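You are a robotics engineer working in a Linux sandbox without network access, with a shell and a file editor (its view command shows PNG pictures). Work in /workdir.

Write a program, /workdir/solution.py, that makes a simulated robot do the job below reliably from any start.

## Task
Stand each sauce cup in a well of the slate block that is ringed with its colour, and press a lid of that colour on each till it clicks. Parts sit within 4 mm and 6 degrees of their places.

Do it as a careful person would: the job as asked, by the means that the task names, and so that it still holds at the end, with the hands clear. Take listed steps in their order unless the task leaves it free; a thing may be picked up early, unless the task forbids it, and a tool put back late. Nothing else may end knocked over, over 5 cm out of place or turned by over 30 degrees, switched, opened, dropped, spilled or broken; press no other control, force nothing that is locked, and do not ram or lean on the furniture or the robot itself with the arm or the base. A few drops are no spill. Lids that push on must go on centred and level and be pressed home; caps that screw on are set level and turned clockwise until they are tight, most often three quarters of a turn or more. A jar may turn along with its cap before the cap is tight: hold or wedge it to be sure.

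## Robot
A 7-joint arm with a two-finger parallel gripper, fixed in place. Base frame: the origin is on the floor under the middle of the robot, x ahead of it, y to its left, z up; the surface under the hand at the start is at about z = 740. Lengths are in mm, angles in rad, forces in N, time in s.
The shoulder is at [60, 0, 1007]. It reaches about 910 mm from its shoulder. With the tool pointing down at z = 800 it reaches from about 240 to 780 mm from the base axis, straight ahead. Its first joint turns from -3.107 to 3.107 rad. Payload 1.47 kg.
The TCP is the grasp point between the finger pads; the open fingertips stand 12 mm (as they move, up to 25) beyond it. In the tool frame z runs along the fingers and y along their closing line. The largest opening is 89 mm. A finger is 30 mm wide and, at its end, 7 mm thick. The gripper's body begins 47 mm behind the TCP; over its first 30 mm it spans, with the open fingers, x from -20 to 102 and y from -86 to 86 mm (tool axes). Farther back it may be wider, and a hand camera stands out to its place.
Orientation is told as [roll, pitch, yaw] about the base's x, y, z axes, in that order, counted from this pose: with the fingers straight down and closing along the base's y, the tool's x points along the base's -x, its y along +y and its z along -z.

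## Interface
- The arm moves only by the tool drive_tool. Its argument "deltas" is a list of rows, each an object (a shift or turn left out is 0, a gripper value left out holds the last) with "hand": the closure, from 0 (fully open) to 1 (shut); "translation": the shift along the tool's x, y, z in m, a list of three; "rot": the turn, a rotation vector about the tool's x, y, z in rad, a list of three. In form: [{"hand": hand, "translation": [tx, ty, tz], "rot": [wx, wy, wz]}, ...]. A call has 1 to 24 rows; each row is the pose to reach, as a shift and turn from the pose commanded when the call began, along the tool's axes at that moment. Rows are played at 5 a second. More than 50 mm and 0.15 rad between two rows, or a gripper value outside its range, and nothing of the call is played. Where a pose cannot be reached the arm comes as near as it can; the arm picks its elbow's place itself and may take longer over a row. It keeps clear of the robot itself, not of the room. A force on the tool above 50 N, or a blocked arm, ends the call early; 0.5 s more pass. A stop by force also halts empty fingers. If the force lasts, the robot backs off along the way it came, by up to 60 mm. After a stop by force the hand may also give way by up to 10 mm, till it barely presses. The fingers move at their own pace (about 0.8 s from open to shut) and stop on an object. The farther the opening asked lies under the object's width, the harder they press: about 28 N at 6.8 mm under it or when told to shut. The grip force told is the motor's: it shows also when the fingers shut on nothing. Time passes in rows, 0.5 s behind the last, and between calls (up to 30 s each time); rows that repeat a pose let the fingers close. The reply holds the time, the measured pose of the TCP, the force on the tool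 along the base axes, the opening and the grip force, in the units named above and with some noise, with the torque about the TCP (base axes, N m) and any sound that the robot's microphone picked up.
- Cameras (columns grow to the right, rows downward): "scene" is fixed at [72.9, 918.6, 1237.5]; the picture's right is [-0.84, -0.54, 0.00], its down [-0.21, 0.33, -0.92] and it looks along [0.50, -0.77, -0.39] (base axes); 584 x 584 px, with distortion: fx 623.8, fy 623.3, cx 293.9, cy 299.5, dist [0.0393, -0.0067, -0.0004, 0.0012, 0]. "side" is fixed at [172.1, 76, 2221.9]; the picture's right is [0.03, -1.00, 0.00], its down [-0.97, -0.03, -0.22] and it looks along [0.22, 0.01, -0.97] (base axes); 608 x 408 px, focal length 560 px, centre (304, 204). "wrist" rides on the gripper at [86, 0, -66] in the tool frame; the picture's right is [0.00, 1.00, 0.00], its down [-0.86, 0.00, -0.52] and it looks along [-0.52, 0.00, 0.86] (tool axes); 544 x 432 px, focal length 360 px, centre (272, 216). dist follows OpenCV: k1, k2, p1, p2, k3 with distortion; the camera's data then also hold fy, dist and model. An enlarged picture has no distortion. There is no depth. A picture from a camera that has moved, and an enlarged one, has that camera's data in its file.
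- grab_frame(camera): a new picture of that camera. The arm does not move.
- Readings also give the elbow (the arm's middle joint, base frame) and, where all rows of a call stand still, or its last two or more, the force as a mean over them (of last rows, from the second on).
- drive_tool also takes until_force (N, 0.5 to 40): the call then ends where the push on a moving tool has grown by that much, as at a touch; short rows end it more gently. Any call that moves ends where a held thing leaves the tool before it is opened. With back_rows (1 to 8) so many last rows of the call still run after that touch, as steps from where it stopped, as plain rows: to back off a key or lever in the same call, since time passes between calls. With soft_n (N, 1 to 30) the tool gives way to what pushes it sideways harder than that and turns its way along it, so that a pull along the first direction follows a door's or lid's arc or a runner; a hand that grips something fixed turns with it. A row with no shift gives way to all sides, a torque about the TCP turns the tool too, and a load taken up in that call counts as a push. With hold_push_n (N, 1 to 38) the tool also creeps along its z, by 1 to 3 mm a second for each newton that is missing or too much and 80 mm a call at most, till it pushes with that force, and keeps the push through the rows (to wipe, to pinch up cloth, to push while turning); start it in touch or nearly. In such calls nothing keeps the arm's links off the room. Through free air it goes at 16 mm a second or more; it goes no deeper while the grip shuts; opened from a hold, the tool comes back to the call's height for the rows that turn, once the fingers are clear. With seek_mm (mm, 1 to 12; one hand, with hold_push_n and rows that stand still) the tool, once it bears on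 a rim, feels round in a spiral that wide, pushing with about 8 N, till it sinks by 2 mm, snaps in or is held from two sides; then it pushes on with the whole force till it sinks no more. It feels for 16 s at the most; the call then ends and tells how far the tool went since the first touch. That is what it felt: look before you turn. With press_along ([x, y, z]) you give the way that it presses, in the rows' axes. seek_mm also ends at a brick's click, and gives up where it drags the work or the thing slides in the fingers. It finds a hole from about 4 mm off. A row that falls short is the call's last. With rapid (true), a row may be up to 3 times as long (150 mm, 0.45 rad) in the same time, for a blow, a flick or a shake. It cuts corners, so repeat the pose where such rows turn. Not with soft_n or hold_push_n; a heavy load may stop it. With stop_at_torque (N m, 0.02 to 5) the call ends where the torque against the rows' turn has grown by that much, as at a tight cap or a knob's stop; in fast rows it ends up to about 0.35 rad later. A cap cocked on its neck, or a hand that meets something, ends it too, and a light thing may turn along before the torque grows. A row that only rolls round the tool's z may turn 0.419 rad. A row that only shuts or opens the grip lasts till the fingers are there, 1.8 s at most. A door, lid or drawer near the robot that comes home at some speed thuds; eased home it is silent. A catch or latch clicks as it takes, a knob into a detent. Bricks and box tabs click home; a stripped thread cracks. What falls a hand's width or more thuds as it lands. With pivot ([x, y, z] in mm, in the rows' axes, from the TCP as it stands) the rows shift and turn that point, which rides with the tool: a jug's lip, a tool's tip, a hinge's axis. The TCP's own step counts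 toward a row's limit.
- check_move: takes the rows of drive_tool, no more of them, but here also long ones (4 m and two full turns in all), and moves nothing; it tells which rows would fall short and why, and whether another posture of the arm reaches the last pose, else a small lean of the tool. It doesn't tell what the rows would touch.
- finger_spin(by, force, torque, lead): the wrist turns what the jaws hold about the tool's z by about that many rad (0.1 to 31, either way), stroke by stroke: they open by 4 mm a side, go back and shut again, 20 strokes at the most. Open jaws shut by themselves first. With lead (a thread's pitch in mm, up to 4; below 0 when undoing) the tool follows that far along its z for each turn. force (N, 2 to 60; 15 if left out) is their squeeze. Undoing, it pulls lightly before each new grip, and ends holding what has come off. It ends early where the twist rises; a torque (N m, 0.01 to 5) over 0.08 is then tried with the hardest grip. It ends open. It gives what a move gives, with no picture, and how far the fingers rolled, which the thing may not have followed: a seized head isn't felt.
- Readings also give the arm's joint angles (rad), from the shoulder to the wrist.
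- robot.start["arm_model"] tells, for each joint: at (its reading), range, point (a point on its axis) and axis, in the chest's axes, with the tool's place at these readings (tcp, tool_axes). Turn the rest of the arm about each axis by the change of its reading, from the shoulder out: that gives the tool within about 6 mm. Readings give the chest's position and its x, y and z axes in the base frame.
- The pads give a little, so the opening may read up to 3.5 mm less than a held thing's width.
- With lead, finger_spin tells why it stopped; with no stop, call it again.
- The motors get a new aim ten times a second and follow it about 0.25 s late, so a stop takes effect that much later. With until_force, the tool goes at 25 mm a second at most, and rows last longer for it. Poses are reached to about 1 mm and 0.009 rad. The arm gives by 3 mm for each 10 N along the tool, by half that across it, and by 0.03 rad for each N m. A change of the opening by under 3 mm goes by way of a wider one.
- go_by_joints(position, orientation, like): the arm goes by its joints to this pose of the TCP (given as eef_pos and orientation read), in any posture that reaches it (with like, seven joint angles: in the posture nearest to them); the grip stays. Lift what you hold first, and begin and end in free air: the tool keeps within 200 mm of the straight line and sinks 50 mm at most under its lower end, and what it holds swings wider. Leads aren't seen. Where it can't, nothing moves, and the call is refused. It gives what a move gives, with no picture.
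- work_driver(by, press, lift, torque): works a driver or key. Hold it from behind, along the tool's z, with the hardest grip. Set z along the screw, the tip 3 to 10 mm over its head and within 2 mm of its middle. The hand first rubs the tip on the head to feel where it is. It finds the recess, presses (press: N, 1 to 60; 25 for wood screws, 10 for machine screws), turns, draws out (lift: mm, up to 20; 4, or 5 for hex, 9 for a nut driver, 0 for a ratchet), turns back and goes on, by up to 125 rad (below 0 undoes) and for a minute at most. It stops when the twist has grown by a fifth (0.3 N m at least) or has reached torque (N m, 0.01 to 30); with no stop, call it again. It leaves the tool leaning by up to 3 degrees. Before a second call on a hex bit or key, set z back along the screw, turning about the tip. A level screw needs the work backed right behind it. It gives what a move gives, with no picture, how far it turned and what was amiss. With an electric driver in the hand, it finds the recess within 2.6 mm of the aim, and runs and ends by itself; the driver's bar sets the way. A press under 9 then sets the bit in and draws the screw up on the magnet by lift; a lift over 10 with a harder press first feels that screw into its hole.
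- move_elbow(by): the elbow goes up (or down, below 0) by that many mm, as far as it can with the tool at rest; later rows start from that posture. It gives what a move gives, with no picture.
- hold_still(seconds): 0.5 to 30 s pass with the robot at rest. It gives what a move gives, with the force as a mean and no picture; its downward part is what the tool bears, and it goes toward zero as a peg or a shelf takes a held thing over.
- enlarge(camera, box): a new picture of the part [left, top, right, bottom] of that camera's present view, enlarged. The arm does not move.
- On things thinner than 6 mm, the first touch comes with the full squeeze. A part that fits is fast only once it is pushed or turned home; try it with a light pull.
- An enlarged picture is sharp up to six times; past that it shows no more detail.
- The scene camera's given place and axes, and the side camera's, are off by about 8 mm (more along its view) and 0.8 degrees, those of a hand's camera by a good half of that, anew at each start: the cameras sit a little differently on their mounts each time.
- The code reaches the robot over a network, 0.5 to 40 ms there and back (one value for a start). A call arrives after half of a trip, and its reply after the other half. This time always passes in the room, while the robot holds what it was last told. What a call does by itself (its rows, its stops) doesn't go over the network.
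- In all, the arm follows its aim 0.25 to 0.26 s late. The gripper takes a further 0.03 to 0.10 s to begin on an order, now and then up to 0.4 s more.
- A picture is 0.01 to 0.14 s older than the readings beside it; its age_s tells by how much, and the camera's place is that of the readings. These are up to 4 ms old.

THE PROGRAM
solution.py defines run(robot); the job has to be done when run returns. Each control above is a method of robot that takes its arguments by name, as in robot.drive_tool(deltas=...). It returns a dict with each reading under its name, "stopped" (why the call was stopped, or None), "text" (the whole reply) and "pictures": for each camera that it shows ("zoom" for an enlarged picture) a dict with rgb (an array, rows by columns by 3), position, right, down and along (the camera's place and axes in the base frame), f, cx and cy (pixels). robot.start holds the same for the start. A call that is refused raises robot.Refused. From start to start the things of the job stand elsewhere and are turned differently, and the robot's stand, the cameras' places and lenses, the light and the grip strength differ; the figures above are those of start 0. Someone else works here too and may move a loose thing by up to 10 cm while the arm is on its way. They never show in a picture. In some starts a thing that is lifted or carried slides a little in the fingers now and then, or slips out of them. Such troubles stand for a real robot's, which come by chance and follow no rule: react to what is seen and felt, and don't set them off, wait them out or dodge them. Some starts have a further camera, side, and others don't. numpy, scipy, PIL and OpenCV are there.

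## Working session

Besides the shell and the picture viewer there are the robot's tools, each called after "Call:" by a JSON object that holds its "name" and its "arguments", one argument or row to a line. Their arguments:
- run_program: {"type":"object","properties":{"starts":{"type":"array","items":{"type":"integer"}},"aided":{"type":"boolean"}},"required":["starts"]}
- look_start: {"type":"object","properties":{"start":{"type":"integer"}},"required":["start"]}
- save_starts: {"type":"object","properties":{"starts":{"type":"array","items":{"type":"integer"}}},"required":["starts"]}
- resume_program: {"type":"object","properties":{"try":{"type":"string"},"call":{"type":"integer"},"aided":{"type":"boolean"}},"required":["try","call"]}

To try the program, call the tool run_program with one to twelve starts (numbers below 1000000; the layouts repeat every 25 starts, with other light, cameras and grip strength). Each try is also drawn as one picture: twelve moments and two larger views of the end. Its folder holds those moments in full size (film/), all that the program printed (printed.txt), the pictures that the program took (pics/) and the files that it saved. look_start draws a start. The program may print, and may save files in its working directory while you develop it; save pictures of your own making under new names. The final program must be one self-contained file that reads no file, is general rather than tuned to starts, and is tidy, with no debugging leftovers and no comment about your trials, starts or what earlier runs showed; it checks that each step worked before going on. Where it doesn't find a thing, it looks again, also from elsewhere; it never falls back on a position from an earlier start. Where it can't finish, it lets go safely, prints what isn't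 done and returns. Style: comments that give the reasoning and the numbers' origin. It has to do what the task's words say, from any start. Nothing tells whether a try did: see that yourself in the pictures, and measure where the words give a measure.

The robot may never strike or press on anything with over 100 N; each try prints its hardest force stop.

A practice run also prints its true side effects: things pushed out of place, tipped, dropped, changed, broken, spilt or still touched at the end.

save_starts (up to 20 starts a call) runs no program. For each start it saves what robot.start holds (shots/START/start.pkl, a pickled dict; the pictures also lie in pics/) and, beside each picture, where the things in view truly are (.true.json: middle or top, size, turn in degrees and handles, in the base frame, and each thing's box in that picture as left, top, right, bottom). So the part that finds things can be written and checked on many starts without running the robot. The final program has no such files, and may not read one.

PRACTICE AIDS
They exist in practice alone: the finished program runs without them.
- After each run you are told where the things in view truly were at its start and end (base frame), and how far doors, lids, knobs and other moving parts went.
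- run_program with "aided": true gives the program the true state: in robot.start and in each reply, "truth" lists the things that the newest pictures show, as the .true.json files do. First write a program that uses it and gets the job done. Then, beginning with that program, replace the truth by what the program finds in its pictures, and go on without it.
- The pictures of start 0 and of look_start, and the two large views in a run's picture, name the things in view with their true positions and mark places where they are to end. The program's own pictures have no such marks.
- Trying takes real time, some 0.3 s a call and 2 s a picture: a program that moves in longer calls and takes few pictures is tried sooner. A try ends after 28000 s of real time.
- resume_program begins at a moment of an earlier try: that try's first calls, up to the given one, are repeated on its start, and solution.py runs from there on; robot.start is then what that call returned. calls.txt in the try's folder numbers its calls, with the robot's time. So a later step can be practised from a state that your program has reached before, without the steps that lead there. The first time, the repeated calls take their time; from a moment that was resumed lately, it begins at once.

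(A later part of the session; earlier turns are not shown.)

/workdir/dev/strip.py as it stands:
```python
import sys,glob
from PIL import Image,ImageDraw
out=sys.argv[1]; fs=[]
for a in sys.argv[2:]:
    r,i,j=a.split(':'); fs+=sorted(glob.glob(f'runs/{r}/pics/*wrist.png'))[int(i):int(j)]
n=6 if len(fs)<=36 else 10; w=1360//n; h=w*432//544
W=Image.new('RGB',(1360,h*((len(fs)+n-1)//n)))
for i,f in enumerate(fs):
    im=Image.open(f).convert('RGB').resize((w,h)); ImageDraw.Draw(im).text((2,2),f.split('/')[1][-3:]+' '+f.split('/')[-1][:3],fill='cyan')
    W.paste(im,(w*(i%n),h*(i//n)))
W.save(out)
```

View /workdir/dev/s1.png

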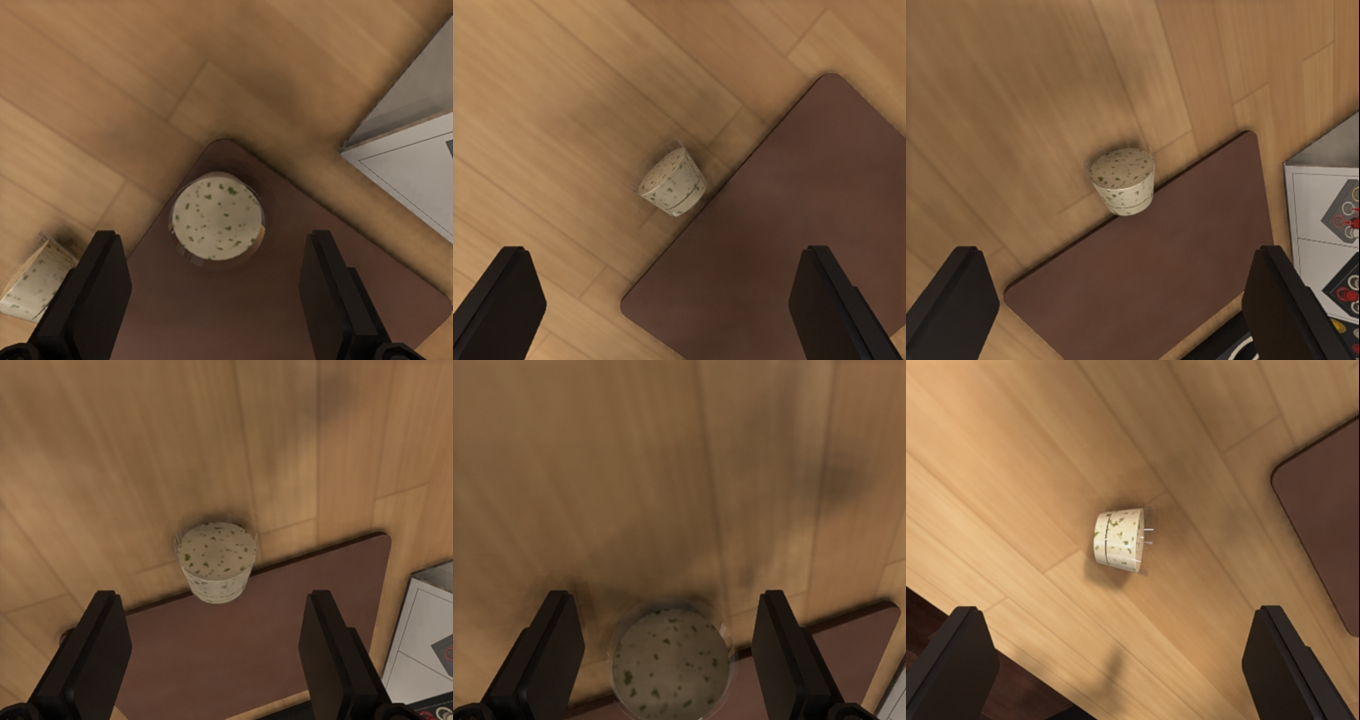

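Call:
{"name": "run_program", "arguments": {
  "starts": [448,449,450,451,452,453,454,455,456,457,458,459]
}}

```text
start 448: the program ran to its end; ended at 461 s after 418 calls; force stops 0; side effects: none; picture: runs/044_start448/film.png
truly, at the start (base frame, mm): slate sauce block middle [607.0, 13.0, 754.0], turned -95.0 degrees; tartar sauce cup middle [674.0, 295.0, 766.0], turned 173.0 degrees; hot sauce cup middle [449.0, 72.0, 758.0], turned -87.0 degrees; tartar sauce cup middle [613.0, 410.0, 758.0], turned 88.0 degrees; mustard sauce cup middle [684.0, 422.0, 758.0], turned -76.0 degrees; tartar sauce cup middle [839.0, 313.0, 758.0], turned -21.0 degrees; hot sauce cup middle [685.0, 202.0, 766.0], turned 63.0 degrees; cream cup lid middle [685.0, -344.0, 753.0], turned -90.0 degrees; red cup lid middle [607.0, -377.0, 750.0], turned -2.0 degrees; cream cup lid middle [401.0, -188.0, 745.0], turned -44.0 degrees; yellow cup lid middle [592.0, -185.0, 753.0], turned 44.0 degrees; cream cup lid middle [711.0, -212.0, 753.0], turned 50.0 degrees; red cup lid middle [566.0, -295.0, 753.0], turned 118.0 degrees; blue lid board middle [610.0, -260.0, 744.0], turned -90.0 degrees
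truly, at the end (base frame, mm): slate sauce block middle [607.0, 13.0, 754.0], turned -95.0 degrees; tartar sauce cup middle [642.0, -73.0, 770.0], turned 173.0 degrees; hot sauce cup middle [650.0, 10.0, 770.0], turned -87.0 degrees; tartar sauce cup middle [656.0, 92.0, 770.0], turned 89.0 degrees; mustard sauce cup middle [576.0, 99.0, 770.0], turned -76.0 degrees; tartar sauce cup middle [567.0, 17.0, 770.0], turned -20.0 degrees; hot sauce cup middle [560.0, -65.0, 770.0], turned 64.0 degrees; cream cup lid middle [642.0, -73.0, 787.0], turned -91.0 degrees; red cup lid middle [560.0, -65.0, 787.0], turned -2.0 degrees; cream cup lid middle [656.0, 92.0, 787.0], turned -43.0 degrees; yellow cup lid middle [576.0, 99.0, 787.0], turned 44.0 degrees; cream cup lid middle [567.0, 17.0, 787.0], turned 50.0 degrees; red cup lid middle [650.0, 10.0, 787.0], turned 118.0 degrees; sauce cup leaflet middle [867.0, 9.0, 873.0], turned -91.0 degrees; brown cup board middle [610.0, 270.0, 744.0], turned -90.0 degrees; blue lid board middle [610.0, -260.0, 744.0], turned -90.0 degrees
All cups stand in their wells, and all lids have clicked on.

start 449: the program ran to its end; ended at 479 s after 419 calls; force stops 0; side effects: none; picture: runs/044_start449/film.png
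truly, at the start (base frame, mm): slate sauce block middle [608.0, -43.0, 754.0], turned -88.0 degrees; tartar sauce cup middle [751.0, 294.0, 762.0], turned 126.0 degrees; hot sauce cup middle [517.0, 309.0, 766.0], turned 70.0 degrees; tartar sauce cup middle [680.0, 172.0, 766.0], turned -174.0 degrees; mustard sauce cup middle [424.0, 102.0, 758.0], turned -113.0 degrees; tartar sauce cup middle [709.0, 409.0, 758.0], turned -41.0 degrees; hot sauce cup middle [596.0, 126.0, 766.0], turned -94.0 degrees; cream cup lid middle [427.0, -309.0, 745.0], turned 135.0 degrees; red cup lid middle [485.0, -422.0, 749.0], turned -111.0 degrees; cream cup lid middle [567.0, -431.0, 749.0], turned -100.0 degrees; yellow cup lid middle [426.0, -130.0, 745.0], turned -87.0 degrees; cream cup lid middle [740.0, -415.0, 749.0], turned -151.0 degrees; red cup lid middle [610.0, -356.0, 753.0], turned -90.0 degrees; brown cup board middle [610.0, 220.0, 744.0], turned -90.0 degrees; sauce cup leaflet middle [854.0, 10.0, 873.0], turned -88.0 degrees
truly, at the end (base frame, mm): slate sauce block middle [609.0, -43.0, 754.0], turned -88.0 degrees; tartar sauce cup middle [567.0, -46.0, 770.0], turned 127.0 degrees; hot sauce cup middle [651.0, -40.0, 770.0], turned 69.0 degrees; tartar sauce cup middle [653.0, -123.0, 770.0], turned -174.0 degrees; mustard sauce cup middle [567.0, 38.0, 770.0], turned -98.0 degrees; tartar sauce cup middle [648.0, 39.0, 770.0], turned -48.0 degrees; hot sauce cup middle [571.0, -128.0, 770.0], turned -93.0 degrees; cream cup lid middle [648.0, 39.0, 787.0], turned 135.0 degrees; red cup lid middle [571.0, -128.0, 787.0], turned -111.0 degrees; cream cup lid middle [653.0, -123.0, 787.0], turned -96.0 degrees; yellow cup lid middle [567.0, 38.0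, 787.0], turned -85.0 degrees; cream cup lid middle [567.0, -46.0, 787.0], turned -151.0 degrees; red cup lid middle [651.0, -40.0, 787.0], turned -91.0 degrees; sauce cup leaflet middle [854.0, 10.0, 873.0], turned -88.0 degrees; blue lid board middle [610.0, -310.0, 744.0], turned -90.0 degrees; brown cup board middle [610.0, 220.0, 744.0], turned -90.0 degrees
All cups stand in their wells, and all lids have clicked on.

start 450: the program ran to its end; ended at 468 s after 430 calls; force stops 0; side effects: none; picture: runs/044_start450/film.png
truly, at the start (base frame, mm): slate sauce block middle [523.0, 78.0, 754.0], turned 172.0 degrees; tartar sauce cup middle [715.0, 344.0, 766.0], turned -42.0 degrees; hot sauce cup middle [534.0, 480.0, 763.0], turned 153.0 degrees; tartar sauce cup middle [419.0, 376.0, 758.0], turned -35.0 degrees; mustard sauce cup middle [620.0, 485.0, 762.0], turned 96.0 degrees; tartar sauce cup middle [706.0, 483.0, 763.0], turned 56.0 degrees; hot sauce cup middle [494.0, 246.0, 758.0], turned -118.0 degrees; cream cup lid middle [577.0, -261.0, 753.0], turned -77.0 degrees; red cup lid middle [384.0, -158.0, 745.0], turned 58.0 degrees; cream cup lid middle [709.0, -15.0, 745.0], turned 176.0 degrees; yellow cup lid middle [500.0, -69.0, 751.0], turned 4.0 degrees; cream cup lid middle [627.0, -124.0, 753.0], turned 149.0 degrees; red cup lid middle [692.0, -334.0, 745.0], turned 7.0 degrees; blue lid board middle [610.0, -160.0, 744.0], turned -90.0 degrees; brown cup board middle [616.0, 370.0, 744.0], turned -89.0 degrees; sauce cup leaflet middle [865.0, 105.0, 873.0], turned -91.0 degrees
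truly, at the end (base frame, mm): slate sauce block middle [523.0, 78.0, 754.0], turned 172.0 degrees; tartar sauce cup middle [437.0, 47.0, 770.0], turned -42.0 degrees; hot sauce cup middle [448.0, 130.0, 770.0], turned 151.0 degrees; tartar sauce cup middle [600.0, 26.0, 770.0], turned -34.0 degrees; mustard sauce cup middle [610.0, 108.0, 770.0], turned 95.0 degrees; tartar sauce cup middle [528.0, 118.0, 770.0], turned 57.0 degrees; hot sauce cup middle [518.0, 38.0, 770.0], turned -117.0 degrees; cream cup lid middle [600.0, 26.0, 787.0], turned -76.0 degrees; red cup lid middle [448.0, 130.0, 787.0], turned 58.0 degrees; cream cup lid middle [437.0, 47.0, 787.0], turned 176.0 degrees; yellow cup lid middle [610.0, 108.0, 787.0], turned 4.0 degrees; cream cup lid middle [528.0, 118.0, 787.0], turned 149.0 degrees; red cup lid middle [518.0, 38.0, 787.0], turned 7.0 degrees; sauce cup leaflet middle [865.0, 105.0, 873.0], turned -91.0 degrees; brown cup board middle [616.0, 370.0, 744.0], turned -89.0 degrees; blue lid board middle [610.0, -160.0, 744.0], turned -90.0 degrees
All cups stand in their wells, and all lids have clicked on.

start 451: the program ran to its end; ended at 546 s after 476 calls; force stops 0; side effects: none; picture: runs/044_start451/film.png
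truly, at the start (base frame, mm): slate sauce block middle [592.0, -25.0, 754.0], turned -88.0 degrees; tartar sauce cup middle [712.0, 345.0, 758.0], turned -76.0 degrees; hot sauce cup middle [495.0, 318.0, 766.0], turned -35.0 degrees; tartar sauce cup middle [418.0, 75.0, 758.0], turned -112.0 degrees; mustard sauce cup middle [498.0, 234.0, 766.0], turned 55.0 degrees; tartar sauce cup middle [614.0, 355.0, 761.0], turned -35.0 degrees; hot sauce cup middle [675.0, 244.0, 766.0], turned -29.0 degrees; cream cup lid middle [698.0, -320.0, 753.0], turned 130.0 degrees; red cup lid middle [643.0, -415.0, 752.0], turned -157.0 degrees; cream cup lid middle [697.0, -227.0, 753.0], turned 120.0 degrees; yellow cup lid middle [569.0, -305.0, 753.0], turned 107.0 degrees; cream cup lid middle [420.0, -155.0, 745.0], turned 58.0 degrees; red cup lid middle [490.0, -425.0, 749.0], turned -27.0 degrees; brown cup board middle [610.0, 220.0, 744.0], turned -90.0 degrees
truly, at the end (base frame, mm): slate sauce block middle [592.0, -25.0, 754.0], turned -88.0 degrees; tartar sauce cup middle [552.0, -27.0, 770.0], turned -76.0 degrees; hot sauce cup middle [632.0, -23.0, 770.0], turned -34.0 degrees; tartar sauce cup middle [636.0, -106.0, 770.0], turned -112.0 degrees; mustard sauce cup middle [551.0, 55.0, 770.0], turned 55.0 degrees; tartar sauce cup middle [631.0, 59.0, 770.0], turned -74.0 degrees; hot sauce cup middle [552.0, -108.0, 770.0], turned -27.0 degrees; cream cup lid middle [552.0, -27.0, 787.0], turned 130.0 degrees; red cup lid middle [632.0, -23.0, 787.0], turned -157.0 degrees; cream cup lid middle [631.0, 59.0, 787.0], turned 119.0 degrees; yellow cup lid middle [551.0, 55.0, 787.0], turned 106.0 degrees; cream cup lid middle [636.0, -106.0, 787.0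], turned 58.0 degrees; red cup lid middle [552.0, -108.0, 787.0], turned -29.0 degrees; sauce cup leaflet middle [857.0, -30.0, 873.0], turned -90.0 degrees; brown cup board middle [610.0, 220.0, 744.0], turned -90.0 degrees; blue lid board middle [614.0, -311.0, 744.0], turned -88.0 degrees
Setback: the fingers met something on the way to the red lid.
All cups stand in their wells, and all lids have clicked on.

start 452: the program ran to its end; ended at 488 s after 444 calls; force stops 0; side effects: none; picture: runs/044_start452/film.png
truly, at the start (base frame, mm): slate sauce block middle [605.0, 55.0, 754.0], turned -90.0 degrees; tartar sauce cup middle [561.0, 330.0, 766.0], turned 58.0 degrees; hot sauce cup middle [453.0, 126.0, 758.0], turned -72.0 degrees; tartar sauce cup middle [458.0, 23.0, 758.0], turned 83.0 degrees; mustard sauce cup middle [800.0, 444.0, 758.0], turned 124.0 degrees; tartar sauce cup middle [389.0, 221.0, 758.0], turned -176.0 degrees; hot sauce cup middle [588.0, 469.0, 758.0], turned -155.0 degrees; cream cup lid middle [407.0, -264.0, 745.0], turned 42.0 degrees; red cup lid middle [425.0, -162.0, 745.0], turned 83.0 degrees; cream cup lid middle [723.0, -251.0, 753.0], turned 83.0 degrees; yellow cup lid middle [469.0, -63.0, 745.0], turned 93.0 degrees; cream cup lid middle [628.0, -209.0, 753.0], turned -68.0 degrees; red cup lid middle [747.0, -374.0, 745.0], turned 158.0 degrees; blue lid board middle [610.0, -210.0, 744.0], turned -90.0 degrees; brown cup board middle [616.0, 336.0, 744.0], turned -95.0 degrees; sauce cup leaflet middle [865.0, 55.0, 873.0], turned -90.0 degrees
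truly, at the end (base frame, mm): slate sauce block middle [605.0, 55.0, 754.0], turned -90.0 degrees; tartar sauce cup middle [646.0, -27.0, 770.0], turned 58.0 degrees; hot sauce cup middle [648.0, 56.0, 770.0], turned -71.0 degrees; tartar sauce cup middle [647.0, 137.0, 770.0], turned 84.0 degrees; mustard sauce cup middle [566.0, 137.0, 770.0], turned 125.0 degrees; tartar sauce cup middle [564.0, 56.0, 770.0], turned -177.0 degrees; hot sauce cup middle [563.0, -25.0, 770.0], turned -156.0 degrees; cream cup lid middle [646.0, -27.0, 787.0], turned 43.0 degrees; red cup lid middle [648.0, 56.0, 787.0], turned 83.0 degrees; cream cup lid middle [564.0, 56.0, 787.0], turned 83.0 degrees; yellow cup lid middle [566.0, 137.0, 787.0], turned 93.0 degrees; cream cup lid middle [647.0, 137.0, 787.0], turned -67.0 degrees; red cup lid middle [563.0, -25.0, 787.0], turned 159.0 degrees; sauce cup leaflet middle [865.0, 55.0, 873.0], turned -90.0 degrees; brown cup board middle [616.0, 336.0, 744.0], turned -95.0 degrees; blue lid board middle [610.0, -210.0, 744.0], turned -90.0 degrees
All cups stand in their wells, and all lids have clicked on.

start 453: the program ran to its end; ended at 506 s after 448 calls; force stops 0; side effects: none; picture: runs/044_start453/film.png
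truly, at the start (base frame, mm): slate sauce block middle [605.0, 55.0, 754.0], turned -90.0 degrees; tartar sauce cup middle [475.0, 276.0, 763.0], turned -81.0 degrees; hot sauce cup middle [533.0, 477.0, 758.0], turned 115.0 degrees; tartar sauce cup middle [600.0, 290.0, 766.0], turned -38.0 degrees; mustard sauce cup middle [509.0, 348.0, 766.0], turned -78.0 degrees; tartar sauce cup middle [704.0, 260.0, 766.0], turned 29.0 degrees; hot sauce cup middle [435.0, 189.0, 758.0], turned -92.0 degrees; cream cup lid middle [708.0, -163.0, 753.0], turned 49.0 degrees; red cup lid middle [547.0, -272.0, 753.0], turned 75.0 degrees; cream cup lid middle [475.0, -365.0, 745.0], turned 100.0 degrees; yellow cup lid middle [489.0, -179.0, 753.0], turned -83.0 degrees; cream cup lid middle [425.0, -54.0, 745.0], turned 118.0 degrees; red cup lid middle [873.0, -248.0, 745.0], turned -159.0 degrees; blue lid board middle [610.0, -210.0, 744.0], turned -90.0 degrees; sauce cup leaflet middle [865.0, 55.0, 873.0], turned -90.0 degrees
truly, at the end (base frame, mm): slate sauce block middle [605.0, 55.0, 754.0], turned -90.0 degrees; tartar sauce cup middle [646.0, -27.0, 770.0], turned -81.0 degrees; hot sauce cup middle [647.0, 55.0, 770.0], turned 115.0 degrees; tartar sauce cup middle [648.0, 138.0, 770.0], turned -37.0 degrees; mustard sauce cup middle [566.0, 138.0, 770.0], turned -79.0 degrees; tartar sauce cup middle [566.0, 56.0, 770.0], turned 29.0 degrees; hot sauce cup middle [566.0, -26.0, 770.0], turned -95.0 degrees; cream cup lid middle [648.0, 138.0, 787.0], turned 49.0 degrees; red cup lid middle [647.0, 55.0, 787.0], turned 75.0 degrees; cream cup lid middle [566.0, 56.0, 787.0], turned 100.0 degrees; yellow cup lid middle [566.0, 138.0, 787.0], turned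 -83.0 degrees; cream cup lid middle [646.0, -27.0, 787.0], turned 118.0 degrees; red cup lid middle [566.0, -26.0, 787.0], turned -159.0 degrees; sauce cup leaflet middle [865.0, 55.0, 873.0], turned -90.0 degrees; brown cup board middle [610.0, 320.0, 744.0], turned -90.0 degrees; blue lid board middle [610.0, -210.0, 744.0], turned -90.0 degrees
All cups stand in their wells, and all lids have clicked on.

start 454: the program ran to its end; ended at 498 s after 444 calls; force stops 0; side effects: none; picture: runs/044_start454/film.png
truly, at the start (base frame, mm): slate sauce block middle [604.0, 86.0, 754.0], turned -87.0 degrees; tartar sauce cup middle [722.0, 442.0, 766.0], turned 99.0 degrees; hot sauce cup middle [577.0, 298.0, 766.0], turned -171.0 degrees; tartar sauce cup middle [677.0, 320.0, 766.0], turned -74.0 degrees; mustard sauce cup middle [367.0, 386.0, 758.0], turned 119.0 degrees; tartar sauce cup middle [556.0, 527.0, 758.0], turned -173.0 degrees; hot sauce cup middle [426.0, 256.0, 758.0], turned -122.0 degrees; cream cup lid middle [508.0, -200.0, 753.0], turned 114.0 degrees; red cup lid middle [692.0, -346.0, 745.0], turned -179.0 degrees; cream cup lid middle [428.0, -308.0, 745.0], turned 65.0 degrees; yellow cup lid middle [551.0, -107.0, 753.0], turned 24.0 degrees; cream cup lid middle [758.0, -227.0, 749.0], turned -90.0 degrees; red cup lid middle [380.0, -82.0, 745.0], turned 134.0 degrees; brown cup board middle [610.0, 370.0, 744.0], turned -90.0 degrees
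truly, at the end (base frame, mm): slate sauce block middle [604.0, 86.0, 754.0], turned -87.0 degrees; tartar sauce cup middle [563.0, 84.0, 770.0], turned 99.0 degrees; hot sauce cup middle [569.0, 2.0, 770.0], turned -166.0 degrees; tartar sauce cup middle [650.0, 5.0, 770.0], turned -74.0 degrees; mustard sauce cup middle [561.0, 167.0, 770.0], turned 119.0 degrees; tartar sauce cup middle [641.0, 169.0, 770.0], turned -173.0 degrees; hot sauce cup middle [646.0, 89.0, 770.0], turned -121.0 degrees; cream cup lid middle [641.0, 169.0, 787.0], turned 114.0 degrees; red cup lid middle [569.0, 2.0, 787.0], turned -179.0 degrees; cream cup lid middle [650.0, 5.0, 787.0], turned 65.0 degrees; yellow cup lid middle [561.0, 167.0, 787.0], turned 24.0 degrees; cream cup lid middle [563.0, 84.0, 787.0], turned -90.0 degrees; red cup lid middle [646.0, 89.0, 787.0], turned 134.0 degrees; sauce cup leaflet middle [866.0, 102.0, 873.0], turned -92.0 degrees; brown cup board middle [610.0, 370.0, 744.0], turned -90.0 degrees; blue lid board middle [610.0, -160.0, 744.0], turned -90.0 degrees
Setback: the red cup is no longer where it was.
All cups stand in their wells, and all lids have clicked on.

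start 455: the program ran to its end; ended at 505 s after 442 calls; force stops 0; side effects: none; picture: runs/044_start455/film.png
truly, at the start (base frame, mm): slate sauce block middle [605.0, 5.0, 754.0], turned -90.0 degrees; tartar sauce cup middle [693.0, 206.0, 766.0], turned -105.0 degrees; hot sauce cup middle [625.0, 394.0, 758.0], turned 67.0 degrees; tartar sauce cup middle [505.0, 175.0, 766.0], turned 156.0 degrees; mustard sauce cup middle [705.0, 443.0, 758.0], turned 169.0 degrees; tartar sauce cup middle [545.0, 442.0, 758.0], turned 14.0 degrees; hot sauce cup middle [369.0, 243.0, 758.0], turned 149.0 degrees; cream cup lid middle [478.0, -294.0, 751.0], turned 101.0 degrees; red cup lid middle [490.0, -381.0, 749.0], turned -121.0 degrees; cream cup lid middle [608.0, -376.0, 750.0], turned 28.0 degrees; yellow cup lid middle [495.0, -177.0, 752.0], turned -100.0 degrees; cream cup lid middle [419.0, 37.0, 745.0], turned 139.0 degrees; red cup lid middle [711.0, -227.0, 753.0], turned -120.0 degrees; blue lid board middle [610.0, -260.0, 744.0], turned -90.0 degrees
truly, at the end (base frame, mm): slate sauce block middle [605.0, 5.0, 754.0], turned -90.0 degrees; tartar sauce cup middle [566.0, 4.0, 770.0], turned -98.0 degrees; hot sauce cup middle [648.0, 6.0, 770.0], turned 69.0 degrees; tartar sauce cup middle [648.0, -76.0, 770.0], turned 156.0 degrees; mustard sauce cup middle [566.0, 86.0, 770.0], turned 170.0 degrees; tartar sauce cup middle [648.0, 88.0, 770.0], turned 13.0 degrees; hot sauce cup middle [565.0, -77.0, 770.0], turned 149.0 degrees; cream cup lid middle [648.0, 88.0, 787.0], turned 100.0 degrees; red cup lid middle [565.0, -77.0, 787.0], turned -121.0 degrees; cream cup lid middle [566.0, 4.0, 787.0], turned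 28.0 degrees; yellow cup lid middle [566.0, 86.0, 787.0], turned -95.0 degrees; cream cup lid middle [648.0, -76.0, 787.0], turned 140.0 degrees; red cup lid middle [648.0, 6.0, 787.0], turned -119.0 degrees; sauce cup leaflet middle [865.0, 5.0, 873.0], turned -90.0 degrees; brown cup board middle [610.0, 270.0, 744.0], turned -90.0 degrees; blue lid board middle [610.0, -260.0, 744.0], turned -90.0 degrees
Setback: the cream cup is no longer where it was.
All cups stand in their wells, and all lids have clicked on.

start 456: the program ran to its end; ended at 512 s after 447 calls; force stops 0; side effects: none; picture: runs/044_start456/film.png
truly, at the start (base frame, mm): slate sauce block middle [655.0, 5.0, 754.0], turned -90.0 degrees; tartar sauce cup middle [738.0, 369.0, 766.0], turned 72.0 degrees; hot sauce cup middle [651.0, 348.0, 766.0], turned -24.0 degrees; tartar sauce cup middle [525.0, 200.0, 763.0], turned -173.0 degrees; mustard sauce cup middle [802.0, 271.0, 762.0], turned -21.0 degrees; tartar sauce cup middle [514.0, -29.0, 758.0], turned 142.0 degrees; hot sauce cup middle [631.0, 206.0, 766.0], turned -47.0 degrees; cream cup lid middle [660.0, -267.0, 753.0], turned 172.0 degrees; red cup lid middle [489.0, -216.0, 745.0], turned 1.0 degrees; cream cup lid middle [733.0, -169.0, 753.0], turned -80.0 degrees; yellow cup lid middle [541.0, -342.0, 751.0], turned 61.0 degrees; cream cup lid middle [875.0, -267.0, 745.0], turned 108.0 degrees; red cup lid middle [642.0, -429.0, 745.0], turned -54.0 degrees; brown cup board middle [660.0, 270.0, 744.0], turned -90.0 degrees
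truly, at the end (base frame, mm): slate sauce block middle [655.0, 5.0, 754.0], turned -90.0 degrees; tartar sauce cup middle [612.0, 7.0, 770.0], turned 75.0 degrees; hot sauce cup middle [696.0, 5.0, 770.0], turned -25.0 degrees; tartar sauce cup middle [698.0, -78.0, 770.0], turned -173.0 degrees; mustard sauce cup middle [616.0, 88.0, 770.0], turned -20.0 degrees; tartar sauce cup middle [697.0, 86.0, 770.0], turned 142.0 degrees; hot sauce cup middle [616.0, -77.0, 770.0], turned -46.0 degrees; cream cup lid middle [612.0, 7.0, 787.0], turned 171.0 degrees; red cup lid middle [696.0, 5.0, 787.0], turned 2.0 degrees; cream cup lid middle [697.0, 86.0, 787.0], turned -79.0 degrees; yellow cup lid middle [616.0, 88.0, 787.0], turned 60.0 degrees; cream cup lid middle [698.0, -78.0, 787.0], turned 107.0 degrees; red cup lid middle [616.0, -77.0, 787.0], turned -54.0 degrees; sauce cup leaflet middle [914.0, 4.0, 873.0], turned -90.0 degrees; brown cup board middle [660.0, 270.0, 744.0], turned -90.0 degrees; blue lid board middle [660.0, -260.0, 744.0], turned -90.0 degrees
All cups stand in their wells, and all lids have clicked on.

start 457: the program ran to its end; ended at 459 s after 414 calls; force stops 0; side effects: none; picture: runs/044_start457/film.png
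truly, at the start (base frame, mm): slate sauce block middle [416.0, 122.0, 754.0], turned 18.0 degrees; tartar sauce cup middle [337.0, 360.0, 758.0], turned -93.0 degrees; hot sauce cup middle [634.0, 485.0, 762.0], turned 157.0 degrees; tartar sauce cup middle [710.0, 197.0, 758.0], turned -74.0 degrees; mustard sauce cup middle [544.0, 294.0, 766.0], turned -160.0 degrees; tartar sauce cup middle [722.0, 461.0, 766.0], turned -52.0 degrees; hot sauce cup middle [513.0, 481.0, 763.0], turned 67.0 degrees; cream cup lid middle [705.0, -282.0, 749.0], turned 10.0 degrees; red cup lid middle [673.0, 84.0, 745.0], turned 148.0 degrees; cream cup lid middle [737.0, -202.0, 752.0], turned 169.0 degrees; yellow cup lid middle [504.0, -90.0, 753.0], turned -67.0 degrees; cream cup lid middle [638.0, -115.0, 753.0], turned -148.0 degrees; red cup lid middle [521.0, -269.0, 751.0], turned 5.0 degrees; brown cup board middle [610.0, 370.0, 744.0], turned -90.0 degrees
truly, at the end (base frame, mm): slate sauce block middle [416.0, 122.0, 754.0], turned 18.0 degrees; tartar sauce cup middle [428.0, 83.0, 770.0], turned -93.0 degrees; hot sauce cup middle [403.0, 162.0, 770.0], turned 156.0 degrees; tartar sauce cup middle [325.0, 136.0, 770.0], turned -74.0 degrees; mustard sauce cup middle [352.0, 59.0, 770.0], turned -160.0 degrees; tartar sauce cup middle [482.0, 187.0, 770.0], turned -52.0 degrees; hot sauce cup middle [508.0, 110.0, 770.0], turned 68.0 degrees; cream cup lid middle [428.0, 83.0, 787.0], turned 10.0 degrees; red cup lid middle [403.0, 162.0, 787.0], turned 148.0 degrees; cream cup lid middle [482.0, 187.0, 787.0], turned 169.0 degrees; yellow cup lid middle [352.0, 59.0, 787.0], turned -67.0 degrees; cream cup lid middle [325.0, 136.0, 787.0], turned -148.0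 degrees; red cup lid middle [508.0, 110.0, 787.0], turned 5.0 degrees; brown cup board middle [610.0, 370.0, 744.0], turned -90.0 degrees; blue lid board middle [610.0, -160.0, 744.0], turned -90.0 degrees; sauce cup leaflet middle [865.0, 105.0, 873.0], turned -90.0 degrees
All cups stand in their wells, and all lids have clicked on.

start 458: the program ran to its end; ended at 598 s after 543 calls; force stops 0; side effects: none; picture: runs/044_start458/film.png
truly, at the start (base frame, mm): slate sauce block middle [656.0, 66.0, 754.0], turned -83.0 degrees; tartar sauce cup middle [672.0, 465.0, 762.0], turned -112.0 degrees; hot sauce cup middle [426.0, 310.0, 758.0], turned -65.0 degrees; tartar sauce cup middle [530.0, 436.0, 762.0], turned 115.0 degrees; mustard sauce cup middle [630.0, 369.0, 766.0], turned 163.0 degrees; tartar sauce cup middle [813.0, 419.0, 762.0], turned -44.0 degrees; hot sauce cup middle [459.0, 176.0, 758.0], turned -14.0 degrees; cream cup lid middle [475.0, -275.0, 745.0], turned -40.0 degrees; red cup lid middle [865.0, -209.0, 745.0], turned 59.0 degrees; cream cup lid middle [691.0, -249.0, 753.0], turned 161.0 degrees; yellow cup lid middle [730.0, -124.0, 753.0], turned -13.0 degrees; cream cup lid middle [480.0, -144.0, 745.0], turned -107.0 degrees; red cup lid middle [622.0, -339.0, 749.0], turned 176.0 degrees; brown cup board middle [661.0, 348.0, 744.0], turned -97.0 degrees
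truly, at the end (base frame, mm): slate sauce block middle [656.0, 66.0, 754.0], turned -83.0 degrees; tartar sauce cup middle [687.0, 153.0, 770.0], turned -112.0 degrees; hot sauce cup middle [626.0, -19.0, 770.0], turned -65.0 degrees; tartar sauce cup middle [707.0, -10.0, 770.0], turned 117.0 degrees; mustard sauce cup middle [607.0, 143.0, 770.0], turned 163.0 degrees; tartar sauce cup middle [616.0, 63.0, 770.0], turned -46.0 degrees; hot sauce cup middle [698.0, 72.0, 770.0], turned -13.0 degrees; cream cup lid middle [707.0, -10.0, 787.0], turned -40.0 degrees; red cup lid middle [698.0, 72.0, 787.0], turned 59.0 degrees; cream cup lid middle [616.0, 63.0, 787.0], turned 161.0 degrees; yellow cup lid middle [607.0, 143.0, 787.0], turned -14.0 degrees; cream cup lid middle [687.0, 153.0, 787.0], turned -97.0 degrees; red cup lid middle [626.0, -19.0, 787.0], turned 176.0 degrees; sauce cup leaflet middle [915.0, 73.0, 873.0], turned -91.0 degrees; brown cup board middle [661.0, 348.0, 744.0], turned -97.0 degrees; blue lid board middle [644.0, -215.0, 744.0], turned -91.0 degrees
Setback: the red cup is no longer where it was.
Setback: the block is no longer where it was.
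All cups stand in their wells, and all lids have clicked on.

start 459: the program ran to its end; ended at 495 s after 443 calls; force stops 0; side effects: none; picture: runs/044_start459/film.png
truly, at the start (base frame, mm): slate sauce block middle [535.0, 10.0, 754.0], turned 161.0 degrees; tartar sauce cup middle [495.0, 227.0, 766.0], turned -98.0 degrees; hot sauce cup middle [722.0, 439.0, 758.0], turned -104.0 degrees; tartar sauce cup middle [617.0, 245.0, 766.0], turned 55.0 degrees; mustard sauce cup middle [707.0, 211.0, 766.0], turned 125.0 degrees; tartar sauce cup middle [399.0, 253.0, 758.0], turned 41.0 degrees; hot sauce cup middle [536.0, 372.0, 766.0], turned 82.0 degrees; cream cup lid middle [504.0, -308.0, 753.0], turned 163.0 degrees; red cup lid middle [487.0, -395.0, 745.0], turned 166.0 degrees; cream cup lid middle [695.0, -339.0, 753.0], turned -62.0 degrees; yellow cup lid middle [811.0, -286.0, 745.0], turned -103.0 degrees; cream cup lid middle [702.0, -176.0, 753.0], turned 119.0 degrees; red cup lid middle [602.0, -258.0, 753.0], turned -175.0 degrees; blue lid board middle [610.0, -260.0, 744.0], turned -90.0 degrees
truly, at the end (base frame, mm): slate sauce block middle [535.0, 10.0, 754.0], turned 161.0 degrees; tartar sauce cup middle [599.0, -55.0, 770.0], turned -97.0 degrees; hot sauce cup middle [474.0, 77.0, 770.0], turned -104.0 degrees; tartar sauce cup middle [446.0, -1.0, 770.0], turned 56.0 degrees; mustard sauce cup middle [628.0, 23.0, 770.0], turned 125.0 degrees; tartar sauce cup middle [550.0, 50.0, 770.0], turned 40.0 degrees; hot sauce cup middle [524.0, -27.0, 770.0], turned 81.0 degrees; cream cup lid middle [550.0, 50.0, 787.0], turned 163.0 degrees; red cup lid middle [524.0, -27.0, 787.0],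 turned 166.0 degrees; cream cup lid middle [599.0, -55.0, 787.0], turned -62.0 degrees; yellow cup lid middle [628.0, 23.0, 787.0], turned -103.0 degrees; cream cup lid middle [446.0, -1.0, 787.0], turned 119.0 degrees; red cup lid middle [474.0, 77.0, 787.0], turned -175.0 degrees; sauce cup leaflet middle [865.0, 9.0, 873.0], turned -91.0 degrees; brown cup board middle [612.0, 279.0, 744.0], turned -89.0 degrees; blue lid board middle [610.0, -260.0, 744.0], turned -90.0 degrees
Setback: the yellow cup is no longer where it was.
All cups stand in their wells, and all lids have clicked on.
```

Call:
{"name": "run_program", "arguments": {
  "starts": [460]
}}

```text
start 460: the program ran to its end; ended at 504 s after 443 calls; force stops 0; side effects: none; picture: runs/045_start460/film.png
truly, at the start (base frame, mm): slate sauce block middle [503.0, -30.0, 754.0], turned 156.0 degrees; tartar sauce cup middle [852.0, 348.0, 758.0], turned -31.0 degrees; hot sauce cup middle [673.0, 310.0, 766.0], turned 104.0 degrees; tartar sauce cup middle [721.0, 12.0, 758.0], turned 101.0 degrees; mustard sauce cup middle [712.0, 194.0, 766.0], turned 16.0 degrees; tartar sauce cup middle [403.0, 195.0, 758.0], turned -24.0 degrees; hot sauce cup middle [638.0, 139.0, 766.0], turned 80.0 degrees; cream cup lid middle [465.0, -443.0, 745.0], turned -17.0 degrees; red cup lid middle [588.0, -222.0, 753.0], turned -65.0 degrees; cream cup lid middle [734.0, -482.0, 745.0], turned -81.0 degrees; yellow cup lid middle [499.0, -273.0, 753.0], turned 176.0 degrees; cream cup lid middle [439.0, -352.0, 745.0], turned -75.0 degrees; red cup lid middle [666.0, -346.0, 753.0], turned 122.0 degrees; blue lid board middle [610.0, -310.0, 744.0], turned -90.0 degrees
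truly, at the end (base frame, mm): slate sauce block middle [503.0, -30.0, 754.0], turned 156.0 degrees; tartar sauce cup middle [521.0, 8.0, 770.0], turned -31.0 degrees; hot sauce cup middle [446.0, 40.0, 770.0], turned 104.0 degrees; tartar sauce cup middle [413.0, -34.0, 770.0], turned 101.0 degrees; mustard sauce cup middle [596.0, -26.0, 770.0], turned 15.0 degrees; tartar sauce cup middle [562.0, -99.0, 770.0], turned -25.0 degrees; hot sauce cup middle [489.0, -67.0, 770.0], turned 80.0 degrees; cream cup lid middle [413.0, -34.0, 787.0], turned -17.0 degrees; red cup lid middle [446.0, 40.0, 787.0], turned -65.0 degrees; cream cup lid middle [562.0, -99.0, 787.0], turned -81.0 degrees; yellow cup lid middle [596.0, -26.0, 787.0], turned 176.0 degrees; cream cup lid middle [521.0, 8.0, 787.0], turned -75.0 degrees; red cup lid middle [489.0, -67.0, 787.0], turned 122.0 degrees; brown cup board middle [610.0, 220.0, 744.0], turned -90.0 degrees; sauce cup leaflet middle [866.0, -47.0, 873.0], turned -91.0 degrees; blue lid board middle [610.0, -310.0, 744.0], turned -90.0 degrees
All cups stand in their wells, and all lids have clicked on.
```

```bash
cd /workdir
python3 - <<'E'
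import numpy as np
D={448:((607,13,-95),[(642,-73),(650,10),(656,92),(576,99),(567,17),(560,-65)]),
449:((609,-43,-88),[(567,-46),(651,-40),(653,-123),(567,38),(648,39),(571,-128)]),
450:((523,78,172),[(437,47),(448,130),(600,26),(610,108),(528,118),(518,38)]),
451:((592,-25,-88),[(552,-27),(632,-23),(636,-106),(551,55),(631,59),(552,-108)]),
452:((605,55,-90),[(646,-27),(648,56),(647,137),(566,137),(564,56),(563,-25)]),
453:((605,55,-90),[(646,-27),(647,55),(648,138),(566,138),(566,56),(566,-26)]),
454:((604,86,-87),[(563,84),(569,2),(650,5),(561,167),(641,169),(646,89)]),
455:((605,5,-90),[(566,4),(648,6),(648,-76),(566,86),(648,88),(565,-77)]),
456:((655,5,-90),[(612,7),(696,5),(698,-78),(616,88),(697,86),(616,-77)]),
457:((416,122,18),[(428,83),(403,162),(325,136),(352,59),(482,187),(508,110)]),
458:((656,66,-83),[(687,153),(626,-19),(707,-10),(607,143),(616,63),(698,72)]),
459:((535,10,161),[(599,-55),(474,77),(446,-1),(628,23),(550,50),(524,-27)]),
460:((503,-30,156),[(521,8),(446,40),(413,-34),(596,-26),(562,-99),(489,-67)])}
ref=[('c', -1, 1), ('c', 0, -1), ('c', 1, 1), ('r', 0, 1), ('r', 1, -1), ('y', -1, -1)]
for s,((x,y,a),cups) in D.items():
    a=np.radians(a);R=np.array([[np.cos(a),-np.sin(a)],[np.sin(a),np.cos(a)]])
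    L=(np.array(cups)-[x,y])@R; W=np.c_[np.round(L[:,0]/82)*82,np.sign(L[:,1])*41]
    print(s,np.linalg.norm(L-W,axis=1).max().round(1),ref==[(c,int(w[0]/82),int(w[1]/41)) for c,w in sorted(zip('crcycr',map(tuple,W)))],end=' | ')
E
ls runs/044_start458/pics/*wrist.png | wc -l; ls runs/044_start451/pics/*wrist.png | wc -l; python3 dev/strip.py dev/s2.png 044_start458:13:123; python3 dev/strip.py dev/s1.png 044_start451:59:109
```

```text
448 2.8 True | 449 1.9 True | 450 2.0 True | 451 2.9 True | 452 2.2 True | 453 2.2 True | 454 2.6 True | 455 2.2 True | 456 2.8 True | 457 2.1 True | 458 2.1 True | 459 3.5 True | 460 2.7 True | 107
92
```

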